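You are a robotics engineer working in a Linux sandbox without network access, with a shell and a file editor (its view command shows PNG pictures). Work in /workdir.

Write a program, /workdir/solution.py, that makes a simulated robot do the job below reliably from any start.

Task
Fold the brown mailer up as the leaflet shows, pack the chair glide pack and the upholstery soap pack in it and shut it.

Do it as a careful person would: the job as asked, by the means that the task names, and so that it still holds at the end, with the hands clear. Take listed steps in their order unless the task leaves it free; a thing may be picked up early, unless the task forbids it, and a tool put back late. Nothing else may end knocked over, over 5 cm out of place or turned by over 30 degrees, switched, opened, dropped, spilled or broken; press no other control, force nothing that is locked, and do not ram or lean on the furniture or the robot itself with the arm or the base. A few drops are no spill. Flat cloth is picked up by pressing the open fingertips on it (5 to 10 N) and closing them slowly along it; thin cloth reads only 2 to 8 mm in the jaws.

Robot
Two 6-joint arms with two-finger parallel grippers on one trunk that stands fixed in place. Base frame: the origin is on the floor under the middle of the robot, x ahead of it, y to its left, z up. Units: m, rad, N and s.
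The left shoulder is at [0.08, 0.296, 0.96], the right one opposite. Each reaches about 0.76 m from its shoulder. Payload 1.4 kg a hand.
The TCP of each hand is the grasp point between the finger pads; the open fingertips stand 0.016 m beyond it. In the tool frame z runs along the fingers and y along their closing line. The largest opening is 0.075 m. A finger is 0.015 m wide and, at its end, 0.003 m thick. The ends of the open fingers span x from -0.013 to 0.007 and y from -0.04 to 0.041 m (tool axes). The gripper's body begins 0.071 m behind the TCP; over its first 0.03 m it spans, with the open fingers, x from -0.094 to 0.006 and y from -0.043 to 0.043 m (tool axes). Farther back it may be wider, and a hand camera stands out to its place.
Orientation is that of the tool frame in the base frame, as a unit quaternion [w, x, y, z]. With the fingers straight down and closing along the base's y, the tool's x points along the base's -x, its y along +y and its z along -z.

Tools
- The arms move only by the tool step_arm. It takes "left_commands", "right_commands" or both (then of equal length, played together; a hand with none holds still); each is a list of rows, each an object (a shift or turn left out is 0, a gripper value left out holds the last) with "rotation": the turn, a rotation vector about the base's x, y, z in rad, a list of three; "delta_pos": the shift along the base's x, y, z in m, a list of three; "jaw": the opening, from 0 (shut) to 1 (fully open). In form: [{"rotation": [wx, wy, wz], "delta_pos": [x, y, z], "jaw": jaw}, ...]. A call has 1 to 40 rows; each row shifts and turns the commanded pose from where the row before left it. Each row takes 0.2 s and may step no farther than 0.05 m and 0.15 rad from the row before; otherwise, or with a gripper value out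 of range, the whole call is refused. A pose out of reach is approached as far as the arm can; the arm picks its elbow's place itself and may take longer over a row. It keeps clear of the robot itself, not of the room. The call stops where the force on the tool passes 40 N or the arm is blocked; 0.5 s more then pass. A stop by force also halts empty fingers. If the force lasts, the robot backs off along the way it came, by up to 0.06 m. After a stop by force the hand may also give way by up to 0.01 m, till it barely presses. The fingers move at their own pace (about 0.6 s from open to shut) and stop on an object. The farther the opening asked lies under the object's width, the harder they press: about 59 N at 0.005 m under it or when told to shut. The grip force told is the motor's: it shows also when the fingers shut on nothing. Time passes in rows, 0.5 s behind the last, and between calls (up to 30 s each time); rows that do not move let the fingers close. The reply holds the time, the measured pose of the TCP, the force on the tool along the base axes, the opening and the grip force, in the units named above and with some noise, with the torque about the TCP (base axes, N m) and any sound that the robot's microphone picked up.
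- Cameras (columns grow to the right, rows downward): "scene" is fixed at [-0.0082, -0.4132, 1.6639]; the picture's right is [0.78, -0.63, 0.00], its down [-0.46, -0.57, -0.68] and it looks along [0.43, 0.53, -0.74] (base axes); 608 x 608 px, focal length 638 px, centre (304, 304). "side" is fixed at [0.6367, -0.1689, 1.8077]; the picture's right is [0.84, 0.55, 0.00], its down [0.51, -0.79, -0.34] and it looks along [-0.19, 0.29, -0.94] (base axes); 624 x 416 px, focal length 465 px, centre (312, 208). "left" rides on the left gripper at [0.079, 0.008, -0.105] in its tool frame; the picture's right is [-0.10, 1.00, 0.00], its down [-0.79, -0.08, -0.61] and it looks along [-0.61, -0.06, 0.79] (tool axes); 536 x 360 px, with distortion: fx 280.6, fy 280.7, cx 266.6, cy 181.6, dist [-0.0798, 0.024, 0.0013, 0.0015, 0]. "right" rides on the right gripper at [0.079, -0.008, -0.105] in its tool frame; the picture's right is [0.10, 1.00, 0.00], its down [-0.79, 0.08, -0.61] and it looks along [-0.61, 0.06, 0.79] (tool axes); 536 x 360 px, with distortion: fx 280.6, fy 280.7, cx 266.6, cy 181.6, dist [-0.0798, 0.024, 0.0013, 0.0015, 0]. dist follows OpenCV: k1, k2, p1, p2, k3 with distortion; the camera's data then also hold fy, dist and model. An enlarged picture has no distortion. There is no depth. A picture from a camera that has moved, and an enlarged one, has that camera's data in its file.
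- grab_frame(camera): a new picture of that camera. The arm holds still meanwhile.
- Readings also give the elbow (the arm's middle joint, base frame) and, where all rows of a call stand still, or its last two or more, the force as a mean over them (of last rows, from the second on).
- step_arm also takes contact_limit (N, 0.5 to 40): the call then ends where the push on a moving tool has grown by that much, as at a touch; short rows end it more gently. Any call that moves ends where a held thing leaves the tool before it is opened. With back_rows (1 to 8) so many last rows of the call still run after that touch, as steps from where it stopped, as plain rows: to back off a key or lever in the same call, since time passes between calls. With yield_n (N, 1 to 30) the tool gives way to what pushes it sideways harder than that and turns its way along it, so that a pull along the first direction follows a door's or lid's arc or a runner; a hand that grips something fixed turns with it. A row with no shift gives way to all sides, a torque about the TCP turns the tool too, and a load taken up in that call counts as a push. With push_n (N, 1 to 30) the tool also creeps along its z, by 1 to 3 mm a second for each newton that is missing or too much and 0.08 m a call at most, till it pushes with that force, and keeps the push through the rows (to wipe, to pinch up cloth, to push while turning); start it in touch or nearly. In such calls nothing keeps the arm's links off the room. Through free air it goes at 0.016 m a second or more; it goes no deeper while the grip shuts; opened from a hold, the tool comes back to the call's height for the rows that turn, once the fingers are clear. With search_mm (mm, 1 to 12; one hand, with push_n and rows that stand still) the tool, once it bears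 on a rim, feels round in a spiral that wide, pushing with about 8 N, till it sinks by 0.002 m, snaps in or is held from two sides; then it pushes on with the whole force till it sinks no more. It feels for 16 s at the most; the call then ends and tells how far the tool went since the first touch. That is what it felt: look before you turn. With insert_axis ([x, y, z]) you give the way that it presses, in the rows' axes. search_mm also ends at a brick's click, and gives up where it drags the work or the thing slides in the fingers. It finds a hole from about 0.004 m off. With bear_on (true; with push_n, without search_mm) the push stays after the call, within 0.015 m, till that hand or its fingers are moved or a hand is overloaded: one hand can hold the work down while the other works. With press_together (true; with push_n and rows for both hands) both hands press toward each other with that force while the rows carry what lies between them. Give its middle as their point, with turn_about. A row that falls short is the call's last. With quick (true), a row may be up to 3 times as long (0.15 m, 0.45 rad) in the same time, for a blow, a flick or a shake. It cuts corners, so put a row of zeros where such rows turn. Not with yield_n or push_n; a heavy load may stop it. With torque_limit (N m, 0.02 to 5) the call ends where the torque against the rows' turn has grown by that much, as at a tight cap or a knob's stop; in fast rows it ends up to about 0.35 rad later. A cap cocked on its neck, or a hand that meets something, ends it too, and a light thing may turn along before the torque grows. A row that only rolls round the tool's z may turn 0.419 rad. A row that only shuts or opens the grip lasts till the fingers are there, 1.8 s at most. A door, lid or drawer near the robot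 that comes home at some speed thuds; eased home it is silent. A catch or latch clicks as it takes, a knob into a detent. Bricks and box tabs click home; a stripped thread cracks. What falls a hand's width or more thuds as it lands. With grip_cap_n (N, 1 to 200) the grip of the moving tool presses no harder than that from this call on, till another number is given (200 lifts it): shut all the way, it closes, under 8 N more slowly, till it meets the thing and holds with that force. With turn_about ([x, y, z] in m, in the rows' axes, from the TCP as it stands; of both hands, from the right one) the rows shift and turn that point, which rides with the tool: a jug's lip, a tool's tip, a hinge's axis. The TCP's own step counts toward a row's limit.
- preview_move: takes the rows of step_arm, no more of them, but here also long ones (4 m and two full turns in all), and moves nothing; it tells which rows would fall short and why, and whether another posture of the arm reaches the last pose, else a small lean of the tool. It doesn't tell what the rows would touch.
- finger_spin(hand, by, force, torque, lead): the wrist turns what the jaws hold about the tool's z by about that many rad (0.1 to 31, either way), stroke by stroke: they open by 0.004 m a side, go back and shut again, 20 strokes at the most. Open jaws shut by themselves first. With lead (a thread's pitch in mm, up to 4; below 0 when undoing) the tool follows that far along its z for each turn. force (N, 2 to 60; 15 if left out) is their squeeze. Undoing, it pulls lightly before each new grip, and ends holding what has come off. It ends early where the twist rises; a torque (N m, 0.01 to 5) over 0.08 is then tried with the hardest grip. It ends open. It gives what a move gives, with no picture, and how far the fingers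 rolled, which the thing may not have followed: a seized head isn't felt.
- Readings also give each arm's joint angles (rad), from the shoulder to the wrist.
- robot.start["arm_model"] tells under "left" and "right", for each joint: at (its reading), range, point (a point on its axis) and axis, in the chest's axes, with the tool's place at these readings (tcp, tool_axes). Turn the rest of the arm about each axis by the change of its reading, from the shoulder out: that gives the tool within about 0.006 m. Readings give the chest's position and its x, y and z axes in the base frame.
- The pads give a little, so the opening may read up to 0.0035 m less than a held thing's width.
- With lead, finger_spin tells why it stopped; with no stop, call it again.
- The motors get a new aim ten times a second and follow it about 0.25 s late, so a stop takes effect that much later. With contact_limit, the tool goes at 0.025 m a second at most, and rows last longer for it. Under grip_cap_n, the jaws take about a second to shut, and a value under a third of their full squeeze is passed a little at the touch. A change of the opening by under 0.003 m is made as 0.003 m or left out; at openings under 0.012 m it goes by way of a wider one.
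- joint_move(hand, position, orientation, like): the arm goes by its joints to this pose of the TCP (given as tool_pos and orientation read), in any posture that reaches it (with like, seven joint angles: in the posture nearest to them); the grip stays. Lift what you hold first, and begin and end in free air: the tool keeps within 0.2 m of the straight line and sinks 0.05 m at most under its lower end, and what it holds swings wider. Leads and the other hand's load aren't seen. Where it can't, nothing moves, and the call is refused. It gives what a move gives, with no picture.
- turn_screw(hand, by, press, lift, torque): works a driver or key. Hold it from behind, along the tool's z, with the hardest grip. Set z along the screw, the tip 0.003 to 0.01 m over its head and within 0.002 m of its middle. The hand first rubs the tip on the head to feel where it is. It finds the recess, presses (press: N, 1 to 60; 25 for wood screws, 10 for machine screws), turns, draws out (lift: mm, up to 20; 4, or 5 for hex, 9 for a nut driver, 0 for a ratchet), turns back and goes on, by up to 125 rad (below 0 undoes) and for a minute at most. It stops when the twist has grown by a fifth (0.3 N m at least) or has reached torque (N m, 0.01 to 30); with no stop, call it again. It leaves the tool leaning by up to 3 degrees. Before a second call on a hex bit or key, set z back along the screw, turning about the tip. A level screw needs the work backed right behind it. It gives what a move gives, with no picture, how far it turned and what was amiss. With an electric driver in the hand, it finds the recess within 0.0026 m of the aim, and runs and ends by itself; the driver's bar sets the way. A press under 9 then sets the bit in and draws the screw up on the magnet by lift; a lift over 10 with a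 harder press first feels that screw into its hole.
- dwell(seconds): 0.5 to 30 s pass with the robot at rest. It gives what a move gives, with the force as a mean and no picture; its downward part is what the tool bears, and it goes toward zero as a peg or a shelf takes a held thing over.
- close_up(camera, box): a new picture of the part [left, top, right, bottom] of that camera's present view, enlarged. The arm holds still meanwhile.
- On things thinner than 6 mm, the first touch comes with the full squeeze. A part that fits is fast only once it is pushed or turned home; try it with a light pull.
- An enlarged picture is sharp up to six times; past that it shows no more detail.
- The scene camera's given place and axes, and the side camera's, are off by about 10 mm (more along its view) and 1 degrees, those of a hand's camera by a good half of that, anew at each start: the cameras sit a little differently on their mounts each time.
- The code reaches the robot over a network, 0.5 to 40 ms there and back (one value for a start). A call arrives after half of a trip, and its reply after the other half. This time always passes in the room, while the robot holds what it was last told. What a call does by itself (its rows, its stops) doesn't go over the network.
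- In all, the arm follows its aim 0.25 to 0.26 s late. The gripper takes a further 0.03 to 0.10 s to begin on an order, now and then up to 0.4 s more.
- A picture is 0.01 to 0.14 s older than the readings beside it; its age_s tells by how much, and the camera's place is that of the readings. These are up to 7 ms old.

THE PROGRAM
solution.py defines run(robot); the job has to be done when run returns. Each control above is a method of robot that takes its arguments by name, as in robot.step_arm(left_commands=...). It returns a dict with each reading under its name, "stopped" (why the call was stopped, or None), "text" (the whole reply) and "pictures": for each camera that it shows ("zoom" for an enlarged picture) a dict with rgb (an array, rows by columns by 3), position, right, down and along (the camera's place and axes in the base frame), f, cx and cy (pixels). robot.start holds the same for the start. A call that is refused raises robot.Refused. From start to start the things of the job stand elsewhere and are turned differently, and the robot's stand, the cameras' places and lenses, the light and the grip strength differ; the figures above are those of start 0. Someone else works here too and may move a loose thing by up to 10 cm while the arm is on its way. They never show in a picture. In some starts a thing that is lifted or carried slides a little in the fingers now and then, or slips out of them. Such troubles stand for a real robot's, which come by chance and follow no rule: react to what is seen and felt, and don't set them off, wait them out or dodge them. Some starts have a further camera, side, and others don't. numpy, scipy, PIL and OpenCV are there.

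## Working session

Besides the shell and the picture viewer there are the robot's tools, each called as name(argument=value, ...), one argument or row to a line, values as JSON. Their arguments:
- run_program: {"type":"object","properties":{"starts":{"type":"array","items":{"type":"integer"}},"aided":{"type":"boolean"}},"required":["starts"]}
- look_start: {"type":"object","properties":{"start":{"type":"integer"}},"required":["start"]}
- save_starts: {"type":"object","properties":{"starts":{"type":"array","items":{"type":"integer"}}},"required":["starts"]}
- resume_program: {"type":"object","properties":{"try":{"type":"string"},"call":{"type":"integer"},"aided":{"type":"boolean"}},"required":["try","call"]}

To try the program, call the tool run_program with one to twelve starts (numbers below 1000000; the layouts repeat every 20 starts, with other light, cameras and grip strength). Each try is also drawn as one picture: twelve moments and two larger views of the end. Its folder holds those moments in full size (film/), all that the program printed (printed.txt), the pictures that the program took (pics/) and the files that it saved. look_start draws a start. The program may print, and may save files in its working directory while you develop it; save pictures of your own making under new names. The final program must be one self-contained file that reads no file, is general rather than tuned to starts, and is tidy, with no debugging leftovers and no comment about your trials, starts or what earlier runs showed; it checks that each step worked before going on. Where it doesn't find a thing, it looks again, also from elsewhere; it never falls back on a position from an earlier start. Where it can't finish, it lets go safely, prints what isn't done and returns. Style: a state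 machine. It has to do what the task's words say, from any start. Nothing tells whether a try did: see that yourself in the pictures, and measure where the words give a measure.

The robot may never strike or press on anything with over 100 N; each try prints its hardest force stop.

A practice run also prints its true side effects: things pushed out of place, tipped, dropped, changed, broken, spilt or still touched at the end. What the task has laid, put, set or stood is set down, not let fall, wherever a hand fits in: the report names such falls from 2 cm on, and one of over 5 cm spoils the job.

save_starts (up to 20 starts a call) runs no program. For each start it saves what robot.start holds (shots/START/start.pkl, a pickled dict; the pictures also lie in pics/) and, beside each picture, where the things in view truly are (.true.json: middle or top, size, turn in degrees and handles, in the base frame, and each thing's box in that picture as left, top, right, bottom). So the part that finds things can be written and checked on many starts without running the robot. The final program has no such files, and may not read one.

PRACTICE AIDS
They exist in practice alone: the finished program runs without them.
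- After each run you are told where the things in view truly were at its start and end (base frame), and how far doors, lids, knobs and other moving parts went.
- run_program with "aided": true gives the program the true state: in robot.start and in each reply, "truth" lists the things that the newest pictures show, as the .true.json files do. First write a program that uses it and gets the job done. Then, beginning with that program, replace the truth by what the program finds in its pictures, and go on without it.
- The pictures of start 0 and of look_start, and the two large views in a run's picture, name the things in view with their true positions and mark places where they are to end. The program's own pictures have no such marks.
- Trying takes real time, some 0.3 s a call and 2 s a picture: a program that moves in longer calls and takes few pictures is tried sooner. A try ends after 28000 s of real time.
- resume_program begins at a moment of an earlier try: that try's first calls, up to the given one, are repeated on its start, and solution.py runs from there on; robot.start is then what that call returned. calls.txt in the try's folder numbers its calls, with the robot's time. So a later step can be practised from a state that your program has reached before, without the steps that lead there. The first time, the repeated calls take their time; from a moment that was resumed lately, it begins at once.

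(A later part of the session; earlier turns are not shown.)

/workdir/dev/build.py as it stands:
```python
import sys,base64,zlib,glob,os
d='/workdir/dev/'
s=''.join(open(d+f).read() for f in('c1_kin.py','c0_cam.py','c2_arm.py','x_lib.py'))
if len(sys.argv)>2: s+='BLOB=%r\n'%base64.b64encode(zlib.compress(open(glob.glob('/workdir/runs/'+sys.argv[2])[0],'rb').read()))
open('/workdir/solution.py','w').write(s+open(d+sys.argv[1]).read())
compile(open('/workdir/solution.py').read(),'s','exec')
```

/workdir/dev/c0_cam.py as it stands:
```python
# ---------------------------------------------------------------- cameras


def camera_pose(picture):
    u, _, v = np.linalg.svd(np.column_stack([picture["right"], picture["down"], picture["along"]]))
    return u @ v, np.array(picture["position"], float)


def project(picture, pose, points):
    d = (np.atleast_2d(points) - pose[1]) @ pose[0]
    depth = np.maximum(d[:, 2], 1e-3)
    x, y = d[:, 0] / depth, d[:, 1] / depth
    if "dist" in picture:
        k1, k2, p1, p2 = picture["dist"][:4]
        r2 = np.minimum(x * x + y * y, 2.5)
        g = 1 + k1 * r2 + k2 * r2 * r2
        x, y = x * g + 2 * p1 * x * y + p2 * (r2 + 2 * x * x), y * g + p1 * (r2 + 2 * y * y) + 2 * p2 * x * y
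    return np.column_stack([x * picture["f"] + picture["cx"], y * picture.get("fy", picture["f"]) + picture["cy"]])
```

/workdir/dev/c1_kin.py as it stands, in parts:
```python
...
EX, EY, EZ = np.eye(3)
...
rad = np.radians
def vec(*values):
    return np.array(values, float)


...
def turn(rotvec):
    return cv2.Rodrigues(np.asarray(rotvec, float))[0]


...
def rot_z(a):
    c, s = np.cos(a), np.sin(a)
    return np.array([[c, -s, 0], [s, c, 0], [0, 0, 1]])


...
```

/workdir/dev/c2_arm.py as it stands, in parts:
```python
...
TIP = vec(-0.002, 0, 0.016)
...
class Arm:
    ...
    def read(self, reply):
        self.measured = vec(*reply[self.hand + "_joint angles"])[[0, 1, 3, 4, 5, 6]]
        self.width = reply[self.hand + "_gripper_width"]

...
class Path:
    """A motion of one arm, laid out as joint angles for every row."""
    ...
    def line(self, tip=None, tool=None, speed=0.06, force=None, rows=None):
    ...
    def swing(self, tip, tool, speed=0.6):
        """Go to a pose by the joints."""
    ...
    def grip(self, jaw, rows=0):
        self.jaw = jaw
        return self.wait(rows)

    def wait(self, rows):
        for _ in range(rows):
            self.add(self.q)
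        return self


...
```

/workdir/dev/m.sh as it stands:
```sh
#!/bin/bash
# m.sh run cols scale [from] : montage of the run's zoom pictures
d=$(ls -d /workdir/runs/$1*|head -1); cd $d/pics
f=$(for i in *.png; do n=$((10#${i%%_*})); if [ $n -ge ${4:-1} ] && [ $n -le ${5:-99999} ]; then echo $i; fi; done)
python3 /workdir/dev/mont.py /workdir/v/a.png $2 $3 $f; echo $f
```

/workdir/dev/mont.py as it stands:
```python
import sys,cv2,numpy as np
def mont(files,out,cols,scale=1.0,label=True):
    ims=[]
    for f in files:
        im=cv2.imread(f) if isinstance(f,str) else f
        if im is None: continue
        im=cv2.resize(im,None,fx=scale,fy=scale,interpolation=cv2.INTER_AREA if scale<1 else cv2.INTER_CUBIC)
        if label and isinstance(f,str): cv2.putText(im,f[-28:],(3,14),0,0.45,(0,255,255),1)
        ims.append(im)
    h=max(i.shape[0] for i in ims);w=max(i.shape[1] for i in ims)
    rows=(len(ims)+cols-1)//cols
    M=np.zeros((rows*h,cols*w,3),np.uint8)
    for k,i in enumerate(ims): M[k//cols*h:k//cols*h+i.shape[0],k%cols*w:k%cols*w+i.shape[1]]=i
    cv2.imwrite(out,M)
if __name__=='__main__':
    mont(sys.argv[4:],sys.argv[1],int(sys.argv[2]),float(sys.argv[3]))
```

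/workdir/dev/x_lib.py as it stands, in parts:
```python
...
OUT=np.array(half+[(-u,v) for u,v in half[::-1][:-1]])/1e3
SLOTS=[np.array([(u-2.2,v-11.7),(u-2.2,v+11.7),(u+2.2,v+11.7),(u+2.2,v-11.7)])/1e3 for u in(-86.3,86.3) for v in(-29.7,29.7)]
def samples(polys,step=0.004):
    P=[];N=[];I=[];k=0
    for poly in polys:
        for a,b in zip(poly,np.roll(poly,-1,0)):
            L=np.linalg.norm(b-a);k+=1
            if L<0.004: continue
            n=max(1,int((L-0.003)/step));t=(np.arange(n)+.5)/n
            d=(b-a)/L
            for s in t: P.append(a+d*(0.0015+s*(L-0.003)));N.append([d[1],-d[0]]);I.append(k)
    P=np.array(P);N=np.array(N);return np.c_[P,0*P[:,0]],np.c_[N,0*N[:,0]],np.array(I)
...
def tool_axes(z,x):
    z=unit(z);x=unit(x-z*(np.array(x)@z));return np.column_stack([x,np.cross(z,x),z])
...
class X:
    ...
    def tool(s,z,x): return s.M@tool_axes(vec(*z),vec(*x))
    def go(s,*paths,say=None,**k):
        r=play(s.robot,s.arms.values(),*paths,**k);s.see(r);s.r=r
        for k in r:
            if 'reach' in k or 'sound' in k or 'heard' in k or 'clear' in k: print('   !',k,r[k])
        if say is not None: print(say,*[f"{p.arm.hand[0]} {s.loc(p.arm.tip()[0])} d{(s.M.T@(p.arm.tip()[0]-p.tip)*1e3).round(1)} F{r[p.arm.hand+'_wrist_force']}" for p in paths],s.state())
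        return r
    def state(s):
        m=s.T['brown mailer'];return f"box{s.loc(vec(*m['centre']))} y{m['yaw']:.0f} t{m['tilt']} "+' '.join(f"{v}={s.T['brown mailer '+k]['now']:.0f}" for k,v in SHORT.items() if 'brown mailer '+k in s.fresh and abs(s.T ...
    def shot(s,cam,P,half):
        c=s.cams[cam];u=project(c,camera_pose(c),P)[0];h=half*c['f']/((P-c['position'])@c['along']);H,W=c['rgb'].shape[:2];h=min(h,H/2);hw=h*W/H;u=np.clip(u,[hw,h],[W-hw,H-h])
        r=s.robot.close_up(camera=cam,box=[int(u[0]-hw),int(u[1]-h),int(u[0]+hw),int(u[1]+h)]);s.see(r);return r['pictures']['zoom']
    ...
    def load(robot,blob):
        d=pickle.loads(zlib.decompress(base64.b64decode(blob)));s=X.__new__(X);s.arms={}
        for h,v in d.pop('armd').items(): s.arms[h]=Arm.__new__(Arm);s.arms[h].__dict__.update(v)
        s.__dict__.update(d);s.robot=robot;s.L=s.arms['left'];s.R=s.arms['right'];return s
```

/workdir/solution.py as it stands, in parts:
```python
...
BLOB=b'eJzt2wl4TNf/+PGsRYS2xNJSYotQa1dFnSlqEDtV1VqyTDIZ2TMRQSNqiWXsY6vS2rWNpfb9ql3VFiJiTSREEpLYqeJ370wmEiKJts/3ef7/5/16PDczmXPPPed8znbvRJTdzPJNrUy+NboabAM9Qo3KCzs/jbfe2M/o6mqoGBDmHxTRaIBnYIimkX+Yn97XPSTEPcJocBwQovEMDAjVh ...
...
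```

resume_program(
  try="005_start9",
  call=45,
  aided=true,
)

```text
start 9: the program crashed; ended at 107 s after 0 calls; force stops 0; side effects: none; picture: runs/013_start9/film.png
truly, at the start (base frame, m): brown mailer middle [0.471, 0.198, 0.742], turned -90.0 degrees; chair glide pack middle [0.703, -0.254, 0.749], turned -159.0 degrees; brown mailer inside top [0.475, 0.198, 0.743], turned -90.0 degrees; upholstery soap pack middle [0.686, -0.116, 0.749], turned -6.0 degrees; green cloth middle [0.403, 0.527, 0.763], its own corners [[0.314, 0.554, 0.742], [0.399, 0.488, 0.741], [0.333, 0.481, 0.747], [0.495, 0.652, 0.745]], 22% lying open; brown mailer left front ear middle [0.385, 0.313, 0.742], turned to -0.0 degrees (shut 90.0, open 0.0); brown mailer left inner wall middle [0.472, 0.392, 0.741], turned to 0.0 degrees (shut 90.0, open 0.0); white tray middle [0.435, -0.235, 0.752], turned -90.0 degrees; brown mailer left wall top middle [0.471, 0.357, 0.742], turned to 0.0 degrees (shut 90.0, open 0.0); teal lint roller middle [0.55, 0.455, 0.832], turned -90.0 degrees; brown mailer left outer wall middle [0.471, 0.323, 0.742], turned to -0.0 degrees (shut 90.0, open 0.0); sticky roll middle [0.55, 0.555, 0.79], turned -90.0 degrees; brown mailer front wall middle [0.383, 0.198, 0.742], turned to 0.0 degrees (shut 90.0, open 0.0); brown mailer left back ear middle [0.558, 0.312, 0.742], turned to 0.0 degrees (shut 90.0, open 0.0); clear cover middle [0.635, 0.525, 0.8], turned -90.0 degrees
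truly, at the end (base frame, m): brown mailer middle [0.471, 0.198, 0.741], turned -90.0 degrees; chair glide pack middle [0.703, -0.254, 0.749], turned -159.0 degrees; brown mailer inside top [0.475, 0.198, 0.743], turned -90.0 degrees; upholstery soap pack middle [0.686, -0.116, 0.749], turned -6.0 degrees; brown mailer front wall middle [0.383, 0.198, 0.742], turned to 0.0 degrees (shut 90.0, open 0.0); brown mailer back wall middle [0.559, 0.197, 0.742], turned to 0.0 degrees (shut 90.0, open 0.0); brown mailer left outer wall middle [0.471, 0.323, 0.742], turned to 0.0 degrees (shut 90.0, open 0.0); brown mailer right outer wall middle [0.47, 0.073, 0.742], turned to 0.0 degrees (shut 90.0, open 0.0); brown mailer left front ear middle [0.385, 0.313, 0.742], turned to 0.0 degrees (shut 90.0, open 0.0); brown mailer right front ear middle [0.384, 0.083, 0.742], turned to 0.0 degrees (shut 90.0, open 0.0); brown mailer left back ear middle [0.558, 0.312, 0.742], turned to 0.0 degrees (shut 90.0, open 0.0); brown mailer right back ear middle [0.557, 0.082, 0.742], turned to 0.0 degrees (shut 90.0, open 0.0); brown mailer left wall top middle [0.471, 0.357, 0.742], turned to 0.0 degrees (shut 90.0, open 0.0); brown mailer right wall top middle [0.47, 0.038, 0.742], turned to -0.0 degrees (shut 90.0, open 0.0); brown mailer lid middle [0.645, 0.197, 0.742], turned to -0.0 degrees (shut 90.0, open 0.0); brown mailer left inner wall middle [0.472, 0.392, 0.742], turned to 0.0 degrees (shut 90.0, open 0.0)
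truly, parts that move: brown mailer left front ear turns from 90 (shut) to 0 (open) degrees: -0 at the start, -0 to -0 on the way, 0 at the end; brown mailer left inner wall turns from 90 (shut) to 0 (open) degrees: 0 at the start, 0 to 0 on the way, 0 at the end; brown mailer left wall top turns from 90 (shut) to 0 (open) degrees: 0 at the start, 0 to 0 on the way, 0 at the end; brown mailer left outer wall turns from 90 (shut) to 0 (open) degrees: -0 at the start, -0 to -0 on the way, 0 at the end; brown mailer front wall turns from 90 (shut) to 0 (open) degrees: 0 at the start, 0 to 0 on the way, 0 at the end; brown mailer left back ear turns from 90 (shut) to 0 (open) degrees: 0 at the start, 0 to 0 on the way, 0 at the end; brown mailer back wall turns from 90 (shut) to 0 (open) degrees: 0 at the start, 0 to 0 on the way, 0 at the end; brown mailer right outer wall turns from 90 (shut) to 0 (open) degrees: 0 at the start, 0 to 0 on the way, 0 at the end
Traceback (most recent call last):
  File "solution.py", line 439, in run
    x.go(Path(R).swing(x.W(75,30,60),tr).line(x.W(75,30,3)).line(force=[0,0,-14],rows=3).wait(2),say='hold')
         ~~~~~~~~~~~~~^^^^^^^^^^^^^^^^^^
  File "solution.py", line 268, in swing
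    raise Unfinished(f"a place is out of the {self.arm.hand} hand's reach: {tip} {q}")
<run_path>.Unfinished: a place is out of the right hand's reach: [0.501 0.123 0.8  ] None
```

```bash
cd /workdir/dev; sed -i 's/x.W(75,30,60)/x.W(75,0,60)/; s/x.W(75,30,3)/x.W(75,0,3)/' e4.py; python3 build.py e4.py '005*/cal.state'
```

```text
(no output)
```

resume_program(
  try="005_start9",
  call=45,
  aided=true,
)

```text
start 9: the program ran to its end; ended at 205 s after 27 calls; force stops 0; side effects: mailer is still touched; picture: runs/014_start9/film.png
truly, at the start (base frame, m): brown mailer middle [0.471, 0.198, 0.742], turned -90.0 degrees; chair glide pack middle [0.703, -0.254, 0.749], turned -159.0 degrees; brown mailer inside top [0.475, 0.198, 0.743], turned -90.0 degrees; upholstery soap pack middle [0.686, -0.116, 0.749], turned -6.0 degrees; green cloth middle [0.403, 0.527, 0.763], its own corners [[0.314, 0.554, 0.742], [0.399, 0.488, 0.741], [0.333, 0.481, 0.747], [0.495, 0.652, 0.745]], 22% lying open; brown mailer left front ear middle [0.385, 0.313, 0.742], turned to -0.0 degrees (shut 90.0, open 0.0); brown mailer left inner wall middle [0.472, 0.392, 0.741], turned to 0.0 degrees (shut 90.0, open 0.0); white tray middle [0.435, -0.235, 0.752], turned -90.0 degrees; brown mailer left wall top middle [0.471, 0.357, 0.742], turned to 0.0 degrees (shut 90.0, open 0.0); teal lint roller middle [0.55, 0.455, 0.832], turned -90.0 degrees; brown mailer left outer wall middle [0.471, 0.323, 0.742], turned to -0.0 degrees (shut 90.0, open 0.0); sticky roll middle [0.55, 0.555, 0.79], turned -90.0 degrees; brown mailer front wall middle [0.383, 0.198, 0.742], turned to 0.0 degrees (shut 90.0, open 0.0); brown mailer left back ear middle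 [0.558, 0.312, 0.742], turned to 0.0 degrees (shut 90.0, open 0.0); clear cover middle [0.635, 0.525, 0.8], turned -90.0 degrees
truly, at the end (base frame, m): brown mailer middle [0.471, 0.198, 0.741], turned -90.0 degrees; chair glide pack middle [0.703, -0.254, 0.749], turned -159.0 degrees; brown mailer inside top [0.475, 0.198, 0.743], turned -90.0 degrees; upholstery soap pack middle [0.686, -0.116, 0.749], turned -6.0 degrees; brown mailer right outer wall middle [0.47, 0.073, 0.742], turned to 0.0 degrees (shut 90.0, open 0.0); brown mailer front wall middle [0.383, 0.199, 0.742], turned to 0.8 degrees (shut 90.0, open 0.0); brown mailer right wall top middle [0.47, 0.038, 0.742], turned to -0.0 degrees (shut 90.0, open 0.0); brown mailer left front ear middle [0.385, 0.313, 0.742], turned to -0.0 degrees (shut 90.0, open 0.0); brown mailer right front ear middle [0.384, 0.084, 0.742], turned to 0.0 degrees (shut 90.0, open 0.0); brown mailer right back ear middle [0.557, 0.082, 0.742], turned to 0.0 degrees (shut 90.0, open 0.0); brown mailer right inner wall middle [0.47, 0.004, 0.742], turned to -0.0 degrees (shut 90.0, open 0.0); brown mailer back wall middle [0.559, 0.197, 0.742], turned to 0.0 degrees (shut 90.0, open 0.0); brown mailer left outer wall middle [0.472, 0.323, 0.742], turned to -0.0 degrees (shut 90.0, open 0.0); brown mailer left wall top middle [0.472, 0.358, 0.742], turned to -0.0 degrees (shut 90.0, open 0.0); brown mailer right lid wing middle [0.645, 0.091, 0.741], turned to 0.0 degrees (shut 90.0, open 0.0); brown mailer left inner wall middle [0.472, 0.392, 0.742], turned to -0.0 degrees (shut 90.0, open 0.0)
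truly, parts that move: brown mailer left front ear turns from 90 (shut) to 0 (open) degrees: -0 at the start, -0 to -0 on the way, -0 at the end; brown mailer left inner wall turns from 90 (shut) to 0 (open) degrees: 0 at the start, 0 to 0 on the way, -0 at the end; brown mailer left wall top turns from 90 (shut) to 0 (open) degrees: 0 at the start, 0 to 0 on the way, -0 at the end; brown mailer left outer wall turns from 90 (shut) to 0 (open) degrees: -0 at the start, -0 to -0 on the way, -0 at the end; brown mailer front wall turns from 90 (shut) to 0 (open) degrees: 0 at the start, 0 to 1.4 on the way, 0.8 at the end; brown mailer left back ear turns from 90 (shut) to 0 (open) degrees: 0 at the start, 0 to 0 on the way, -0 at the end; brown mailer back wall turns from 90 (shut) to 0 (open) degrees: 0 at the start, 0 to 0 on the way, 0 at the end; brown mailer right outer wall turns from 90 (shut) to 0 (open) degrees: 0 at the start, 0 to 0 on the way, 0 at the end
hold r [79.1 -6.3  2. ] d[ 4.1 -6.3 -1. ] F[0.4, -0.9, 18.3] box[0. 0. 1.] y-90 t0 
down l [ -46.4 -103.8    3.9] d[-1.4 -3.  -0.5] F[0.4, -0.3, 3.0] box[0. 0. 1.] y-90 t0 
in l [-44.9 -95.9   4.5] d[0.1 1.8 1.1] F[-8.3, 1.0, 3.5] box[0. 0. 1.] y-90 t0 
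lift -120 3 l [-44.6 -95.1   7.1] d[0.4 2.6 0.7] F[-4.9, 0.1, -4.9] box[0. 0. 1.] y-90 t0 F=1
lift -119.5 7 l [-33.  -62.2  24.9] d[12.  35.  14.5] F[0.4, -1.6, -2.2] box[0. 0. 1.] y-90 t0 
lift -118 12 l [-33.7 -62.8  26.7] d[11.3 32.9 11.3] F[1.1, -2.0, -3.9] box[0. 0. 1.] y-90 t0 
lift -116 16 l [-38.5 -75.1  25.8] d[ 6.5 18.6  6.4] F[1.3, -0.7, -3.3] box[0. 0. 1.] y-90 t0 
lift -110 16 l [-41.4 -80.6  22.3] d[3.6 7.2 2.9] F[-5.1, 0.1, 1.3] box[0. 0. 1.] y-90 t0 
lift -100 16 l [-43.3 -79.5  19.8] d[ 1.7 -1.8  0.4] F[-4.9, 0.9, 1.2] box[0. 0. 1.] y-90 t0 
lift -85 18 l [-44.1 -65.9  22.1] d[ 0.9 -3.2  0.7] F[-5.2, 0.0, 0.7] box[0. 0. 1.] y-90 t0 
lift -70 20 l [-44.6 -50.6  23.6] d[ 0.4 -2.9  0.2] F[-5.9, 1.1, 1.2] box[0. 0. 1.] y-90 t0 
lift -62 25 l [-44.  -42.2  29.2] d[ 1.  -2.4  0.8] F[-6.1, 1.2, 1.4] box[0. 0. 1.] y-90 t0 
free l [-47.  -80.7  77.8] d[-2.  -3.  -0.7] F[6.2, -0.3, -1.4] box[0. 0. 1.] y-90 t0 
behind l [ -47.1 -128.4   11.3] d[-2.1 -8.4 -3.7] F[0.5, -2.3, 4.0] box[0. 0. 1.] y-90 t0 
to 90 l [-43.3 -61.4  51.4] d[ 1.7 -0.9 -0.1] F[-5.0, 0.6, 1.1] box[0. 0. 1.] y-90 t0 
   back l [ -47.9 -106.6   21.8] d[-2.9 -4.8 -1.2] F[1.5, 0.8, 2.8] box[0. 0. 1.] y-90 t0 
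to 105 l [-45.1 -49.7  50.5] d[-0.1 -2.3 -0.3] F[-4.5, 0.4, 1.6] box[0. 0. 1.] y-90 t0 
   back l [ -47.6 -105.3   21.1] d[-2.6 -3.5 -1.9] F[1.3, 0.8, 3.5] box[0. 0. 1.] y-90 t0 
to 120 l [-44.6 -35.5  45.4] d[ 0.4 -0.5 -1.4] F[-4.8, 0.4, 1.9] box[0. 0. 1.] y-90 t0 
   back l [ -47.9 -105.6   20.6] d[-2.9 -3.8 -2.4] F[0.7, 1.2, 3.1] box[0. 0. 1.] y-90 t0 
to 135 l [-43.3 -26.   39.7] d[ 1.7 -2.1 -0. ] F[-5.4, 1.2, 2.1] box[0. 0. 1.] y-90 t0 
   back l [ -47.8 -106.4   20.5] d[-2.8 -4.6 -2.5] F[1.5, 1.4, 4.0] box[0. 0. 1.] y-90 t0 
to 150 l [-43.6 -17.7  29.3] d[ 1.4 -2.5 -0.7] F[-3.8, 0.8, 2.7] box[0. 0. 1.] y-90 t0 
   back l [ -47.5 -105.8   21.1] d[-2.5 -4.  -1.9] F[1.5, 1.6, 3.0] box[0. 0. 1.] y-90 t0 
box[0. 0. 1.] y-90 t0
```

```bash
cd /workdir/dev; cat > lay.py <<'EOF'
import json,glob,numpy as np,cv2
exec(open('c1_kin.py').read())
src=open('x_lib.py').read();exec(src[:src.index('def samples')])
def things(n):
    T={}
    for f in glob.glob(f'/workdir/shots/{n}/pics/*.true.json'):
        for t in json.load(open(f))['things']: T[t['name']]=t
    return T
if __name__=='__main__':
  tiles=[]
  for n in range(20):
    T=things(n);S=300;im=np.full((260,360,3),255,'u1')
    px=lambda p:np.c_[(0.72-np.atleast_2d(p)[:,1])*S,(0.86-np.atleast_2d(p)[:,0])*S].astype('i4')
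    m=T['brown mailer'];R=rot_z(rad(m['yaw']))[:2,:2]
    cv2.fillPoly(im,[px(OUT@R.T+m['centre'][:2])],(120,170,210))
    for k,t in T.items():
        if 'mailer' in k: continue
        if 'size' in t:
            R=rot_z(rad(t['yaw']))[:2,:2];b=np.array([(1,1),(1,-1),(-1,-1),(-1,1)])*np.array(t['size'][:2])/2
            cv2.polylines(im,[px(b@R.T+t['centre'][:2])],True,(0,0,255) if 'pack' in k else (0,0,0),1)
        elif 'corners' in t: cv2.polylines(im,[px(np.array(t['corners'])[:,:2])],True,(0,160,0),1)
    for s in(1,-1): cv2.circle(im,tuple(map(int,px([0.06,0.3*s])[0])),int(.5*S),(255,150,150),1)
    cv2.line(im,tuple(map(int,px([0.15,.4])[0])),tuple(map(int,px([0.15,-.4])[0])),(100,100,100),1)
    cv2.putText(im,str(n),(5,20),0,.7,(0,0,0),2);cv2.rectangle(im,(0,0),(359,259),(0,0,0),1);tiles.append(im)
    print(n,m['centre'][:2],m['yaw'],'tray',T.get('white tray',{}).get('centre'),'roller',T.get('teal lint roller',{}).get('centre'))
  cv2.imwrite('/workdir/v/a.png',np.vstack([np.hstack(tiles[i:i+4]) for i in range(0,20,4)]))
EOF
python3 lay.py
```

```text
0 [0.347, 0.242] -117.0 tray None roller None
1 [0.411, 0.241] -68.0 tray None roller None
2 [0.246, 0.178] -94.0 tray None roller None
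3 [0.337, 0.144] -59.0 tray None roller None
4 [0.264, 0.28] -92.0 tray None roller None
5 [0.246, 0.151] -70.0 tray None roller None
6 [0.311, 0.258] -100.0 tray [0.285, -0.135, 0.752] roller None
7 [0.466, 0.191] -80.0 tray None roller None
8 [0.298, 0.15] -83.0 tray None roller None
9 [0.471, 0.198] -90.0 tray [0.435, -0.235, 0.752] roller [0.55, 0.455, 0.832]
10 [0.357, 0.26] -91.0 tray None roller None
11 [0.389, 0.154] -112.0 tray None roller None
12 [0.314, 0.168] -96.0 tray None roller None
13 [0.3, 0.205] -87.0 tray None roller None
14 [0.314, 0.233] -125.0 tray None roller None
15 [0.37, 0.292] -54.0 tray None roller None
16 [0.298, 0.176] -76.0 tray [0.285, -0.235, 0.752] roller None
17 [0.331, 0.293] -73.0 tray None roller None
18 [0.347, 0.141] -60.0 tray None roller None
19 [0.32, 0.158] -70.0 tray None roller None
```

View /workdir/v/a.png

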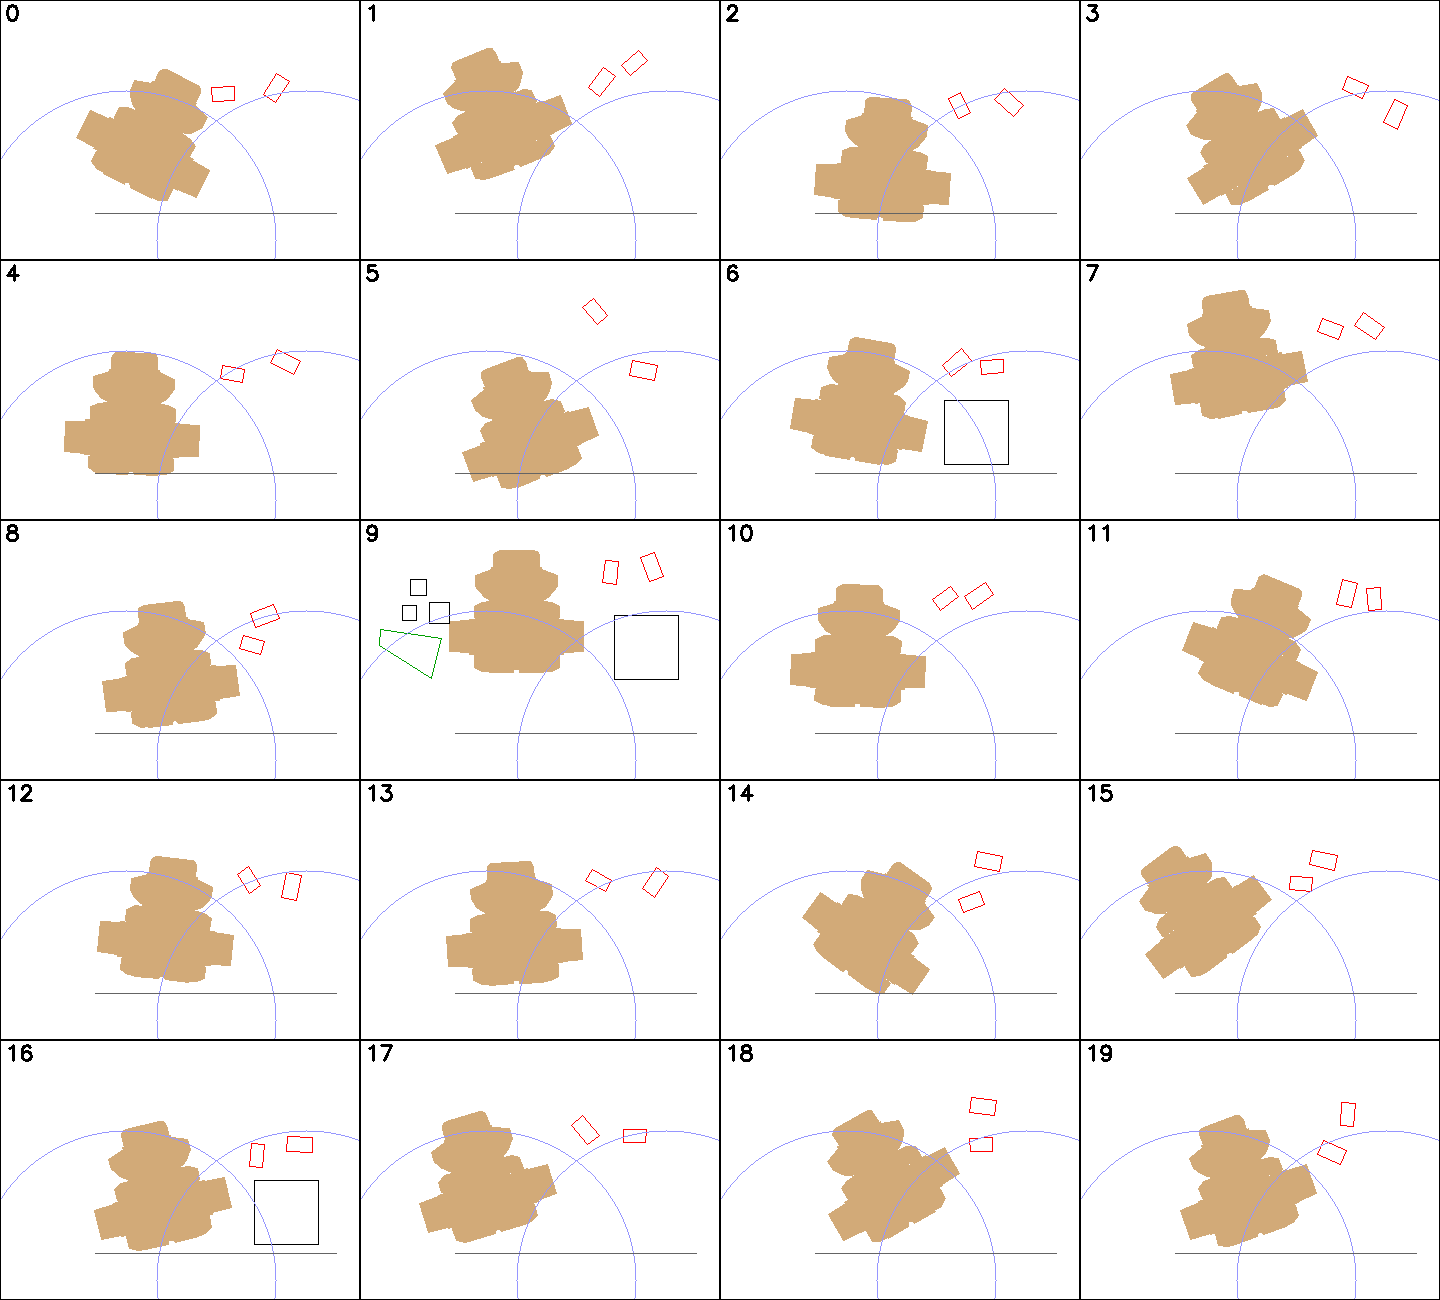

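```bash
cd /workdir/dev; python3 - <<'EOF'
s=open('x_lib.py').read()
s=s.replace("""f"{v}={s.T['brown mailer '+k]['now']:.0f}" for""","""f"{v}={s.T['brown mailer '+k]['now']:.1f}" for""").replace("abs(s.T['brown mailer '+k]['now'])>=1)","abs(s.T['brown mailer '+k]['now'])>=.3)")
open('x_lib.py','w').write(s)
EOF
cat > e4.py <<'EOF'
def run(robot):
    x=X.load(robot,BLOB);L,R=x.L,x.R
    tl=x.tool((0,0,-1),(0,-1,0))
    x.go(Path(L).line(x.W(20,0,3),tl).line(force=[0,0,-12],rows=3).wait(2),say='hold')
    jaw,al,push=.5,5,3
    a=rad(al);tr=x.tool((-np.sin(a),0,-np.cos(a)),(0,-1,0));off=x.M@vec(-np.cos(a),0,np.sin(a))*(jaw*0.0375)+EZ*0.002*np.sin(a)
    W=lambda u,v,z:x.W(u,v,z)+off
    x.go(Path(R).grip(jaw).swing(W(228,0,50),tr).line(W(228,0,8)).line(W(227,0,1),speed=.015).wait(2),say='down')
    x.go(Path(R).line(W(224,0,0),force=x.M@[-push,0,-1.5],rows=6).wait(3),say='in')
    robot.close_up(camera='right',box=[90,100,440,280])
    for u,z,f in((224,3,3),(224,7,3),(223,12,3),(222,20,3),(220,30,2.5),(216,40,2),(210,50,1)):
        x.go(Path(R).line(W(u,0,z),force=x.M@[-f,0,0],rows=3).wait(2),say=f'lift {u} {z}')
        if z in(12,50):robot.close_up(camera='right',box=[90,100,440,280])
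    x.go(Path(R).line(W(245,0,50),force=[0,0,0]).wait(2),say='free')
    x.shot('side',x.W(100,0,0),0.2)
EOF
python3 build.py e4.py '005*/cal.state'
```

```text
(no output)
```

resume_program(
  try="005_start9",
  call=45,
  aided=true,
)

```text
start 9: the program ran to its end; ended at 130 s after 15 calls; force stops 0; side effects: mailer is still touched; picture: runs/015_start9/film.png
truly, at the start (base frame, m): brown mailer middle [0.471, 0.198, 0.742], turned -90.0 degrees; chair glide pack middle [0.703, -0.254, 0.749], turned -159.0 degrees; brown mailer inside top [0.475, 0.198, 0.743], turned -90.0 degrees; upholstery soap pack middle [0.686, -0.116, 0.749], turned -6.0 degrees; green cloth middle [0.403, 0.527, 0.763], its own corners [[0.314, 0.554, 0.742], [0.399, 0.488, 0.741], [0.333, 0.481, 0.747], [0.495, 0.652, 0.745]], 22% lying open; brown mailer left front ear middle [0.385, 0.313, 0.742], turned to -0.0 degrees (shut 90.0, open 0.0); brown mailer left inner wall middle [0.472, 0.392, 0.741], turned to 0.0 degrees (shut 90.0, open 0.0); white tray middle [0.435, -0.235, 0.752], turned -90.0 degrees; brown mailer left wall top middle [0.471, 0.357, 0.742], turned to 0.0 degrees (shut 90.0, open 0.0); teal lint roller middle [0.55, 0.455, 0.832], turned -90.0 degrees; brown mailer left outer wall middle [0.471, 0.323, 0.742], turned to -0.0 degrees (shut 90.0, open 0.0); sticky roll middle [0.55, 0.555, 0.79], turned -90.0 degrees; brown mailer front wall middle [0.383, 0.198, 0.742], turned to 0.0 degrees (shut 90.0, open 0.0); brown mailer left back ear middle [0.558, 0.312, 0.742], turned to 0.0 degrees (shut 90.0, open 0.0); clear cover middle [0.635, 0.525, 0.8], turned -90.0 degrees
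truly, at the end (base frame, m): brown mailer middle [0.471, 0.198, 0.741], turned -90.0 degrees; chair glide pack middle [0.703, -0.254, 0.749], turned -159.0 degrees; brown mailer inside top [0.475, 0.198, 0.743], turned -90.0 degrees; upholstery soap pack middle [0.686, -0.116, 0.749], turned -6.0 degrees; brown mailer right inner wall middle [0.47, 0.003, 0.742], turned to -0.1 degrees (shut 90.0, open 0.0); brown mailer front wall middle [0.383, 0.198, 0.742], turned to 0.0 degrees (shut 90.0, open 0.0); brown mailer right wall top middle [0.47, 0.038, 0.742], turned to -0.1 degrees (shut 90.0, open 0.0); brown mailer back wall middle [0.559, 0.197, 0.742], turned to 0.0 degrees (shut 90.0, open 0.0); brown mailer right outer wall middle [0.47, 0.073, 0.742], turned to 0.3 degrees (shut 90.0, open 0.0); brown mailer right front ear middle [0.384, 0.083, 0.742], turned to 0.0 degrees (shut 90.0, open 0.0); brown mailer right back ear middle [0.557, 0.082, 0.742], turned to 0.0 degrees (shut 90.0, open 0.0); brown mailer left outer wall middle [0.471, 0.323, 0.742], turned to 0.0 degrees (shut 90.0, open 0.0); brown mailer left front ear middle [0.385, 0.313, 0.742], turned to 0.0 degrees (shut 90.0, open 0.0); brown mailer left back ear middle [0.558, 0.312, 0.742], turned to 0.0 degrees (shut 90.0, open 0.0); brown mailer left wall top middle [0.471, 0.357, 0.742], turned to 0.0 degrees (shut 90.0, open 0.0); brown mailer lid middle [0.645, 0.197, 0.742], turned to -0.0 degrees (shut 90.0, open 0.0)
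truly, parts that move: brown mailer left front ear turns from 90 (shut) to 0 (open) degrees: -0 at the start, -0 to -0 on the way, 0 at the end; brown mailer left inner wall turns from 90 (shut) to 0 (open) degrees: 0 at the start, 0 to 0 on the way, 0 at the end; brown mailer left wall top turns from 90 (shut) to 0 (open) degrees: 0 at the start, 0 to 0 on the way, 0 at the end; brown mailer left outer wall turns from 90 (shut) to 0 (open) degrees: -0 at the start, -0 to -0 on the way, 0 at the end; brown mailer front wall turns from 90 (shut) to 0 (open) degrees: 0 at the start, 0 to 0 on the way, 0 at the end; brown mailer left back ear turns from 90 (shut) to 0 (open) degrees: 0 at the start, 0 to 0 on the way, 0 at the end; brown mailer back wall turns from 90 (shut) to 0 (open) degrees: 0 at the start, 0 to 0 on the way, 0 at the end; brown mailer right outer wall turns from 90 (shut) to 0 (open) degrees: 0 at the start, 0 to 9.8 on the way, 0.3 at the end
hold l [16.2 -2.5  1. ] d[-3.8 -2.5 -2. ] F[1.0, 1.0, 13.3] box[0. 0. 1.] y-90 t0 
down r [210.5  -1.1   3.2] d[ 2.2 -1.1  0.4] F[-0.9, -2.5, 4.6] box[0. 0. 1.] y-90 t0 
in r [202.9  -2.9   2.7] d[-2.5 -2.9  0.8] F[2.6, -1.8, 3.5] box[0. 0. 1.] y-90 t0 
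lift 224 3 r [203.7  -2.9   5.1] d[-1.6 -2.9  0.3] F[-3.2, -4.9, -2.3] box[0. 0. 1.] y-90 t0 ro=1.2
lift 224 7 r [203.5  -2.7   8.1] d[-1.8 -2.7 -0.7] F[-2.4, -4.1, -2.1] box[0. 0. 1.] y-90 t0 ro=1.9 rt=0.5
lift 223 12 r [202.9  -2.7  15.3] d[-1.4 -2.7  1.5] F[-3.1, -4.7, -2.7] box[0. 0. 1.] y-90 t0 ro=3.5 rt=2.1 ri=1.8
lift 222 20 r [202.6  -2.5  19.1] d[-0.7 -2.5 -2.7] F[-2.2, -4.8, -2.3] box[0. 0. 1.] y-90 t0 ro=4.5 rt=3.0 ri=2.6
lift 220 30 r [200.   -2.5  29.3] d[-1.3 -2.5 -2.5] F[8.6, 1.4, -0.9] box[0. 0. 1.] y-90 t0 ro=6.6 rt=5.3 ri=4.8
lift 216 40 r [197.2  -1.4  40. ] d[-0.1 -1.4 -1.8] F[-5.7, -5.8, 0.8] box[0. 0. 1.] y-90 t0 ro=9.8 rt=6.9 ri=6.3
lift 210 50 r [184.1  -0.8  53.5] d[-7.2 -0.8  1.7] F[-4.3, -3.1, 1.3] box[0. 0. 1.] y-90 t0 ro=0.3
free r [225.8  -0.8  50.9] d[-0.5 -0.8 -0.9] F[8.4, 5.7, -0.1] box[0. 0. 1.] y-90 t0 ro=0.3
```

```bash
cd /workdir/dev; cat > e4.py <<'EOF'
def pry(x,arm,n,cam,jaw=.5):
    "n: push direction (mailer frame), cam: side of the camera"
    n=vec(*n);cam=vec(*cam);side=np.cross(n,EZ)
    def pose(P,al,be,ga):
        T=tool_axes(-EZ,cam);s=-np.sign(T[:,1]@n)
        T=turn(np.cross(n,cam)*rad(ga))@T
        T=turn(np.cross(EZ,cam)*rad(be))@T
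        T=turn(side*rad(al))@T
        T=x.M@T
        return x.W(*P)-T@(vec(-.008,s*jaw*.0375,.016)-TIP),T
    return pose
def run(robot):
    x=X.load(robot,BLOB);L,R=x.L,x.R
    tl=x.tool((0,0,-1),(0,-1,0))
    x.go(Path(L).line(x.W(20,0,3),tl).line(force=[0,0,-12],rows=3).wait(2),say='hold')
    P=pry(x,R,(-1,0,0),(0,-1,0));F=lambda f,d=0:x.M@[-f,0,-d]
    x.go(Path(R).grip(.5).swing(*P((228,5,50),3,0,6)).line(*P((228,5,8),3,0,6)).line(*P((227,5,1),3,0,6),speed=.015).wait(2),say='down')
    x.go(Path(R).line(*P((224,5,0),3,0,6),force=F(3,1.5),rows=6).wait(3),say='in')
    x.go(Path(R).line(*P((223,5,14),3,0,6),force=F(3),rows=5).wait(2),say='up')
    x.go(Path(R).line(*P((223,5,16),3,30,6),force=F(3),rows=8).wait(2),say='beta')
    robot.close_up(camera='right',box=[90,100,440,280])
    x.go(Path(R).line(*P((223,5,16),30,30,0),force=F(2),rows=8).wait(2),say='alpha')
    robot.close_up(camera='right',box=[90,100,440,280])
    for u,z,f in((218,20,0),(205,24,0),(190,26,0),(170,28,0),(150,30,0),(130,35,0),(110,40,0),(95,45,0)):
        x.go(Path(R).line(*P((u,5,z),30,30,0),force=F(f),rows=3).wait(2),say=f'push {u} {z}')
        if u in(190,110):robot.close_up(camera='right',box=[0,0,536,360])
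        if u<=170:
            x.go(Path(R).line(*P((min(u+50,200),5,15),30,30,0)).wait(2),say='   back')
    x.shot('side',x.W(100,0,0),0.2)
EOF
python3 build.py e4.py '005*/cal.state'
```

```text
(no output)
```

resume_program(
  try="005_start9",
  call=45,
  aided=true,
)

```text
start 9: the program ran to its end; ended at 147 s after 24 calls; force stops 0; side effects: mailer is still touched; picture: runs/016_start9/film.png
truly, at the start (base frame, m): brown mailer middle [0.471, 0.198, 0.742], turned -90.0 degrees; chair glide pack middle [0.703, -0.254, 0.749], turned -159.0 degrees; brown mailer inside top [0.475, 0.198, 0.743], turned -90.0 degrees; upholstery soap pack middle [0.686, -0.116, 0.749], turned -6.0 degrees; green cloth middle [0.403, 0.527, 0.763], its own corners [[0.314, 0.554, 0.742], [0.399, 0.488, 0.741], [0.333, 0.481, 0.747], [0.495, 0.652, 0.745]], 22% lying open; brown mailer left front ear middle [0.385, 0.313, 0.742], turned to -0.0 degrees (shut 90.0, open 0.0); brown mailer left inner wall middle [0.472, 0.392, 0.741], turned to 0.0 degrees (shut 90.0, open 0.0); white tray middle [0.435, -0.235, 0.752], turned -90.0 degrees; brown mailer left wall top middle [0.471, 0.357, 0.742], turned to 0.0 degrees (shut 90.0, open 0.0); teal lint roller middle [0.55, 0.455, 0.832], turned -90.0 degrees; brown mailer left outer wall middle [0.471, 0.323, 0.742], turned to -0.0 degrees (shut 90.0, open 0.0); sticky roll middle [0.55, 0.555, 0.79], turned -90.0 degrees; brown mailer front wall middle [0.383, 0.198, 0.742], turned to 0.0 degrees (shut 90.0, open 0.0); brown mailer left back ear middle [0.558, 0.312, 0.742], turned to 0.0 degrees (shut 90.0, open 0.0); clear cover middle [0.635, 0.525, 0.8], turned -90.0 degrees
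truly, at the end (base frame, m): brown mailer middle [0.471, 0.198, 0.741], turned -90.0 degrees; chair glide pack middle [0.703, -0.254, 0.749], turned -159.0 degrees; brown mailer inside top [0.475, 0.198, 0.743], turned -90.0 degrees; upholstery soap pack middle [0.686, -0.116, 0.749], turned -6.0 degrees; brown mailer right outer wall middle [0.47, 0.073, 0.741], turned to 0.0 degrees (shut 90.0, open 0.0); brown mailer right wall top middle [0.47, 0.038, 0.741], turned to -0.0 degrees (shut 90.0, open 0.0); brown mailer right inner wall middle [0.47, 0.003, 0.742], turned to 0.1 degrees (shut 90.0, open 0.0); brown mailer right front ear middle [0.384, 0.083, 0.742], turned to 0.0 degrees (shut 90.0, open 0.0); brown mailer front wall middle [0.383, 0.198, 0.742], turned to 0.0 degrees (shut 90.0, open 0.0); brown mailer back wall middle [0.559, 0.197, 0.742], turned to 0.0 degrees (shut 90.0, open 0.0); brown mailer right back ear middle [0.557, 0.082, 0.742], turned to 0.0 degrees (shut 90.0, open 0.0); brown mailer left outer wall middle [0.471, 0.323, 0.742], turned to 0.0 degrees (shut 90.0, open 0.0); brown mailer left front ear middle [0.385, 0.313, 0.742], turned to 0.0 degrees (shut 90.0, open 0.0); brown mailer left back ear middle [0.558, 0.312, 0.742], turned to 0.0 degrees (shut 90.0, open 0.0); brown mailer left wall top middle [0.471, 0.357, 0.742], turned to -0.0 degrees (shut 90.0, open 0.0); brown mailer lid middle [0.645, 0.197, 0.742], turned to -0.0 degrees (shut 90.0, open 0.0)
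truly, parts that move: brown mailer left front ear turns from 90 (shut) to 0 (open) degrees: -0 at the start, -0 to -0 on the way, 0 at the end; brown mailer left inner wall turns from 90 (shut) to 0 (open) degrees: 0 at the start, 0 to 0 on the way, 0 at the end; brown mailer left wall top turns from 90 (shut) to 0 (open) degrees: 0 at the start, 0 to 0 on the way, -0 at the end; brown mailer left outer wall turns from 90 (shut) to 0 (open) degrees: -0 at the start, -0 to -0 on the way, 0 at the end; brown mailer front wall turns from 90 (shut) to 0 (open) degrees: 0 at the start, 0 to 0 on the way, 0 at the end; brown mailer left back ear turns from 90 (shut) to 0 (open) degrees: 0 at the start, 0 to 0 on the way, 0 at the end; brown mailer back wall turns from 90 (shut) to 0 (open) degrees: 0 at the start, 0 to 0 on the way, 0 at the end; brown mailer right outer wall turns from 90 (shut) to 0 (open) degrees: 0 at the start, 0 to 2.9 on the way, 0 at the end
hold l [16.2 -2.5  1. ] d[-3.8 -2.5 -2. ] F[1.0, 1.0, 13.3] box[0. 0. 1.] y-90 t0 
down r [211.   -4.3   3.1] d[ 2.  -1.4  1.1] F[-6.7, -6.6, 4.2] box[0. 0. 1.] y-90 t0 
in r [203.7  -2.8   1.9] d[-2.3  0.1  0.9] F[-1.0, -4.2, 2.9] box[0. 0. 1.] y-90 t0 
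up r [203.   -2.4  12.8] d[-2.   0.5 -2.1] F[3.1, -1.6, -2.4] box[0. 0. 1.] y-90 t0 ro=2.9 rt=1.5 ri=1.3
beta r [183.4  -0.5  17.4] d[-21.4   1.3   4.4] F[6.3, 5.3, -2.8] box[0. 0. 1.] y-90 t0 rt=1.2 ri=1.2
alpha r [195.7  -3.6  25.9] d[-9.6 -3.4  3.1] F[5.4, 4.1, -3.5] box[0. 0. 1.] y-90 t0 rt=1.2 ri=1.2
push 218 20 r [199.8   0.8  25.8] d[-0.4  1.  -1. ] F[-0.7, -1.0, -3.9] box[0. 0. 1.] y-90 t0 rt=1.2 ri=1.2
push 205 24 r [189.3   0.2  28.2] d[ 2.   0.4 -2.6] F[-6.4, -5.3, 2.4] box[0. 0. 1.] y-90 t0 rt=1.2 ri=1.2
push 190 26 r [174.4   0.3  30.3] d[ 2.2  0.5 -2.5] F[-6.2, -5.4, 3.0] box[0. 0. 1.] y-90 t0 rt=1.2 ri=1.2
push 170 28 r [153.8  -0.3  31.7] d[ 1.6 -0.1 -3.1] F[-5.5, -5.4, 2.6] box[0. 0. 1.] y-90 t0 rt=1.2 ri=1.2
   back r [183.   -3.6  18.8] d[ 0.8 -3.4 -3. ] F[5.3, 4.0, -2.6] box[0. 0. 1.] y-90 t0 
push 150 30 r [132.5   0.   34.5] d[ 0.2  0.2 -2.3] F[-6.2, -4.9, 2.1] box[0. 0. 1.] y-90 t0 
   back r [182.4  -3.2  18.7] d[ 0.1 -3.  -3. ] F[5.1, 4.9, -2.7] box[0. 0. 1.] y-90 t0 
push 130 35 r [111.5  -0.8  40.4] d[-0.8 -0.6 -1.4] F[-4.9, -4.6, 0.8] box[0. 0. 1.] y-90 t0 
   back r [163.8  -2.4  19.6] d[ 1.5 -2.2 -2.2] F[5.1, 5.1, -3.8] box[0. 0. 1.] y-90 t0 
push 110 40 r [93.4 -2.2 44.2] d[ 1.1 -2.  -2.6] F[-5.7, -7.6, 2.2] box[0. 0. 1.] y-90 t0 
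   back r [143.4  -2.5  19. ] d[ 1.2 -2.3 -2.7] F[6.4, 4.4, -2.6] box[0. 0. 1.] y-90 t0 
push 95 45 r [76.1 -0.8 50.5] d[-1.2 -0.6 -1.3] F[-7.0, -6.7, 0.4] box[0. 0. 1.] y-90 t0 
   back r [128.7  -2.4  19.5] d[ 1.4 -2.2 -2.2] F[5.2, 5.1, -3.2] box[0. 0. 1.] y-90 t0
```

```bash
cd /workdir/dev; ./m.sh 015 2 1.2; cp ../v/a.png ../v/b.png; ./m.sh 016 2 1.2
```

```text
067_zoom.png 072_zoom.png 077_zoom.png 080_zoom.png
070_zoom.png 072_zoom.png 077_zoom.png 086_zoom.png 091_zoom.png
```

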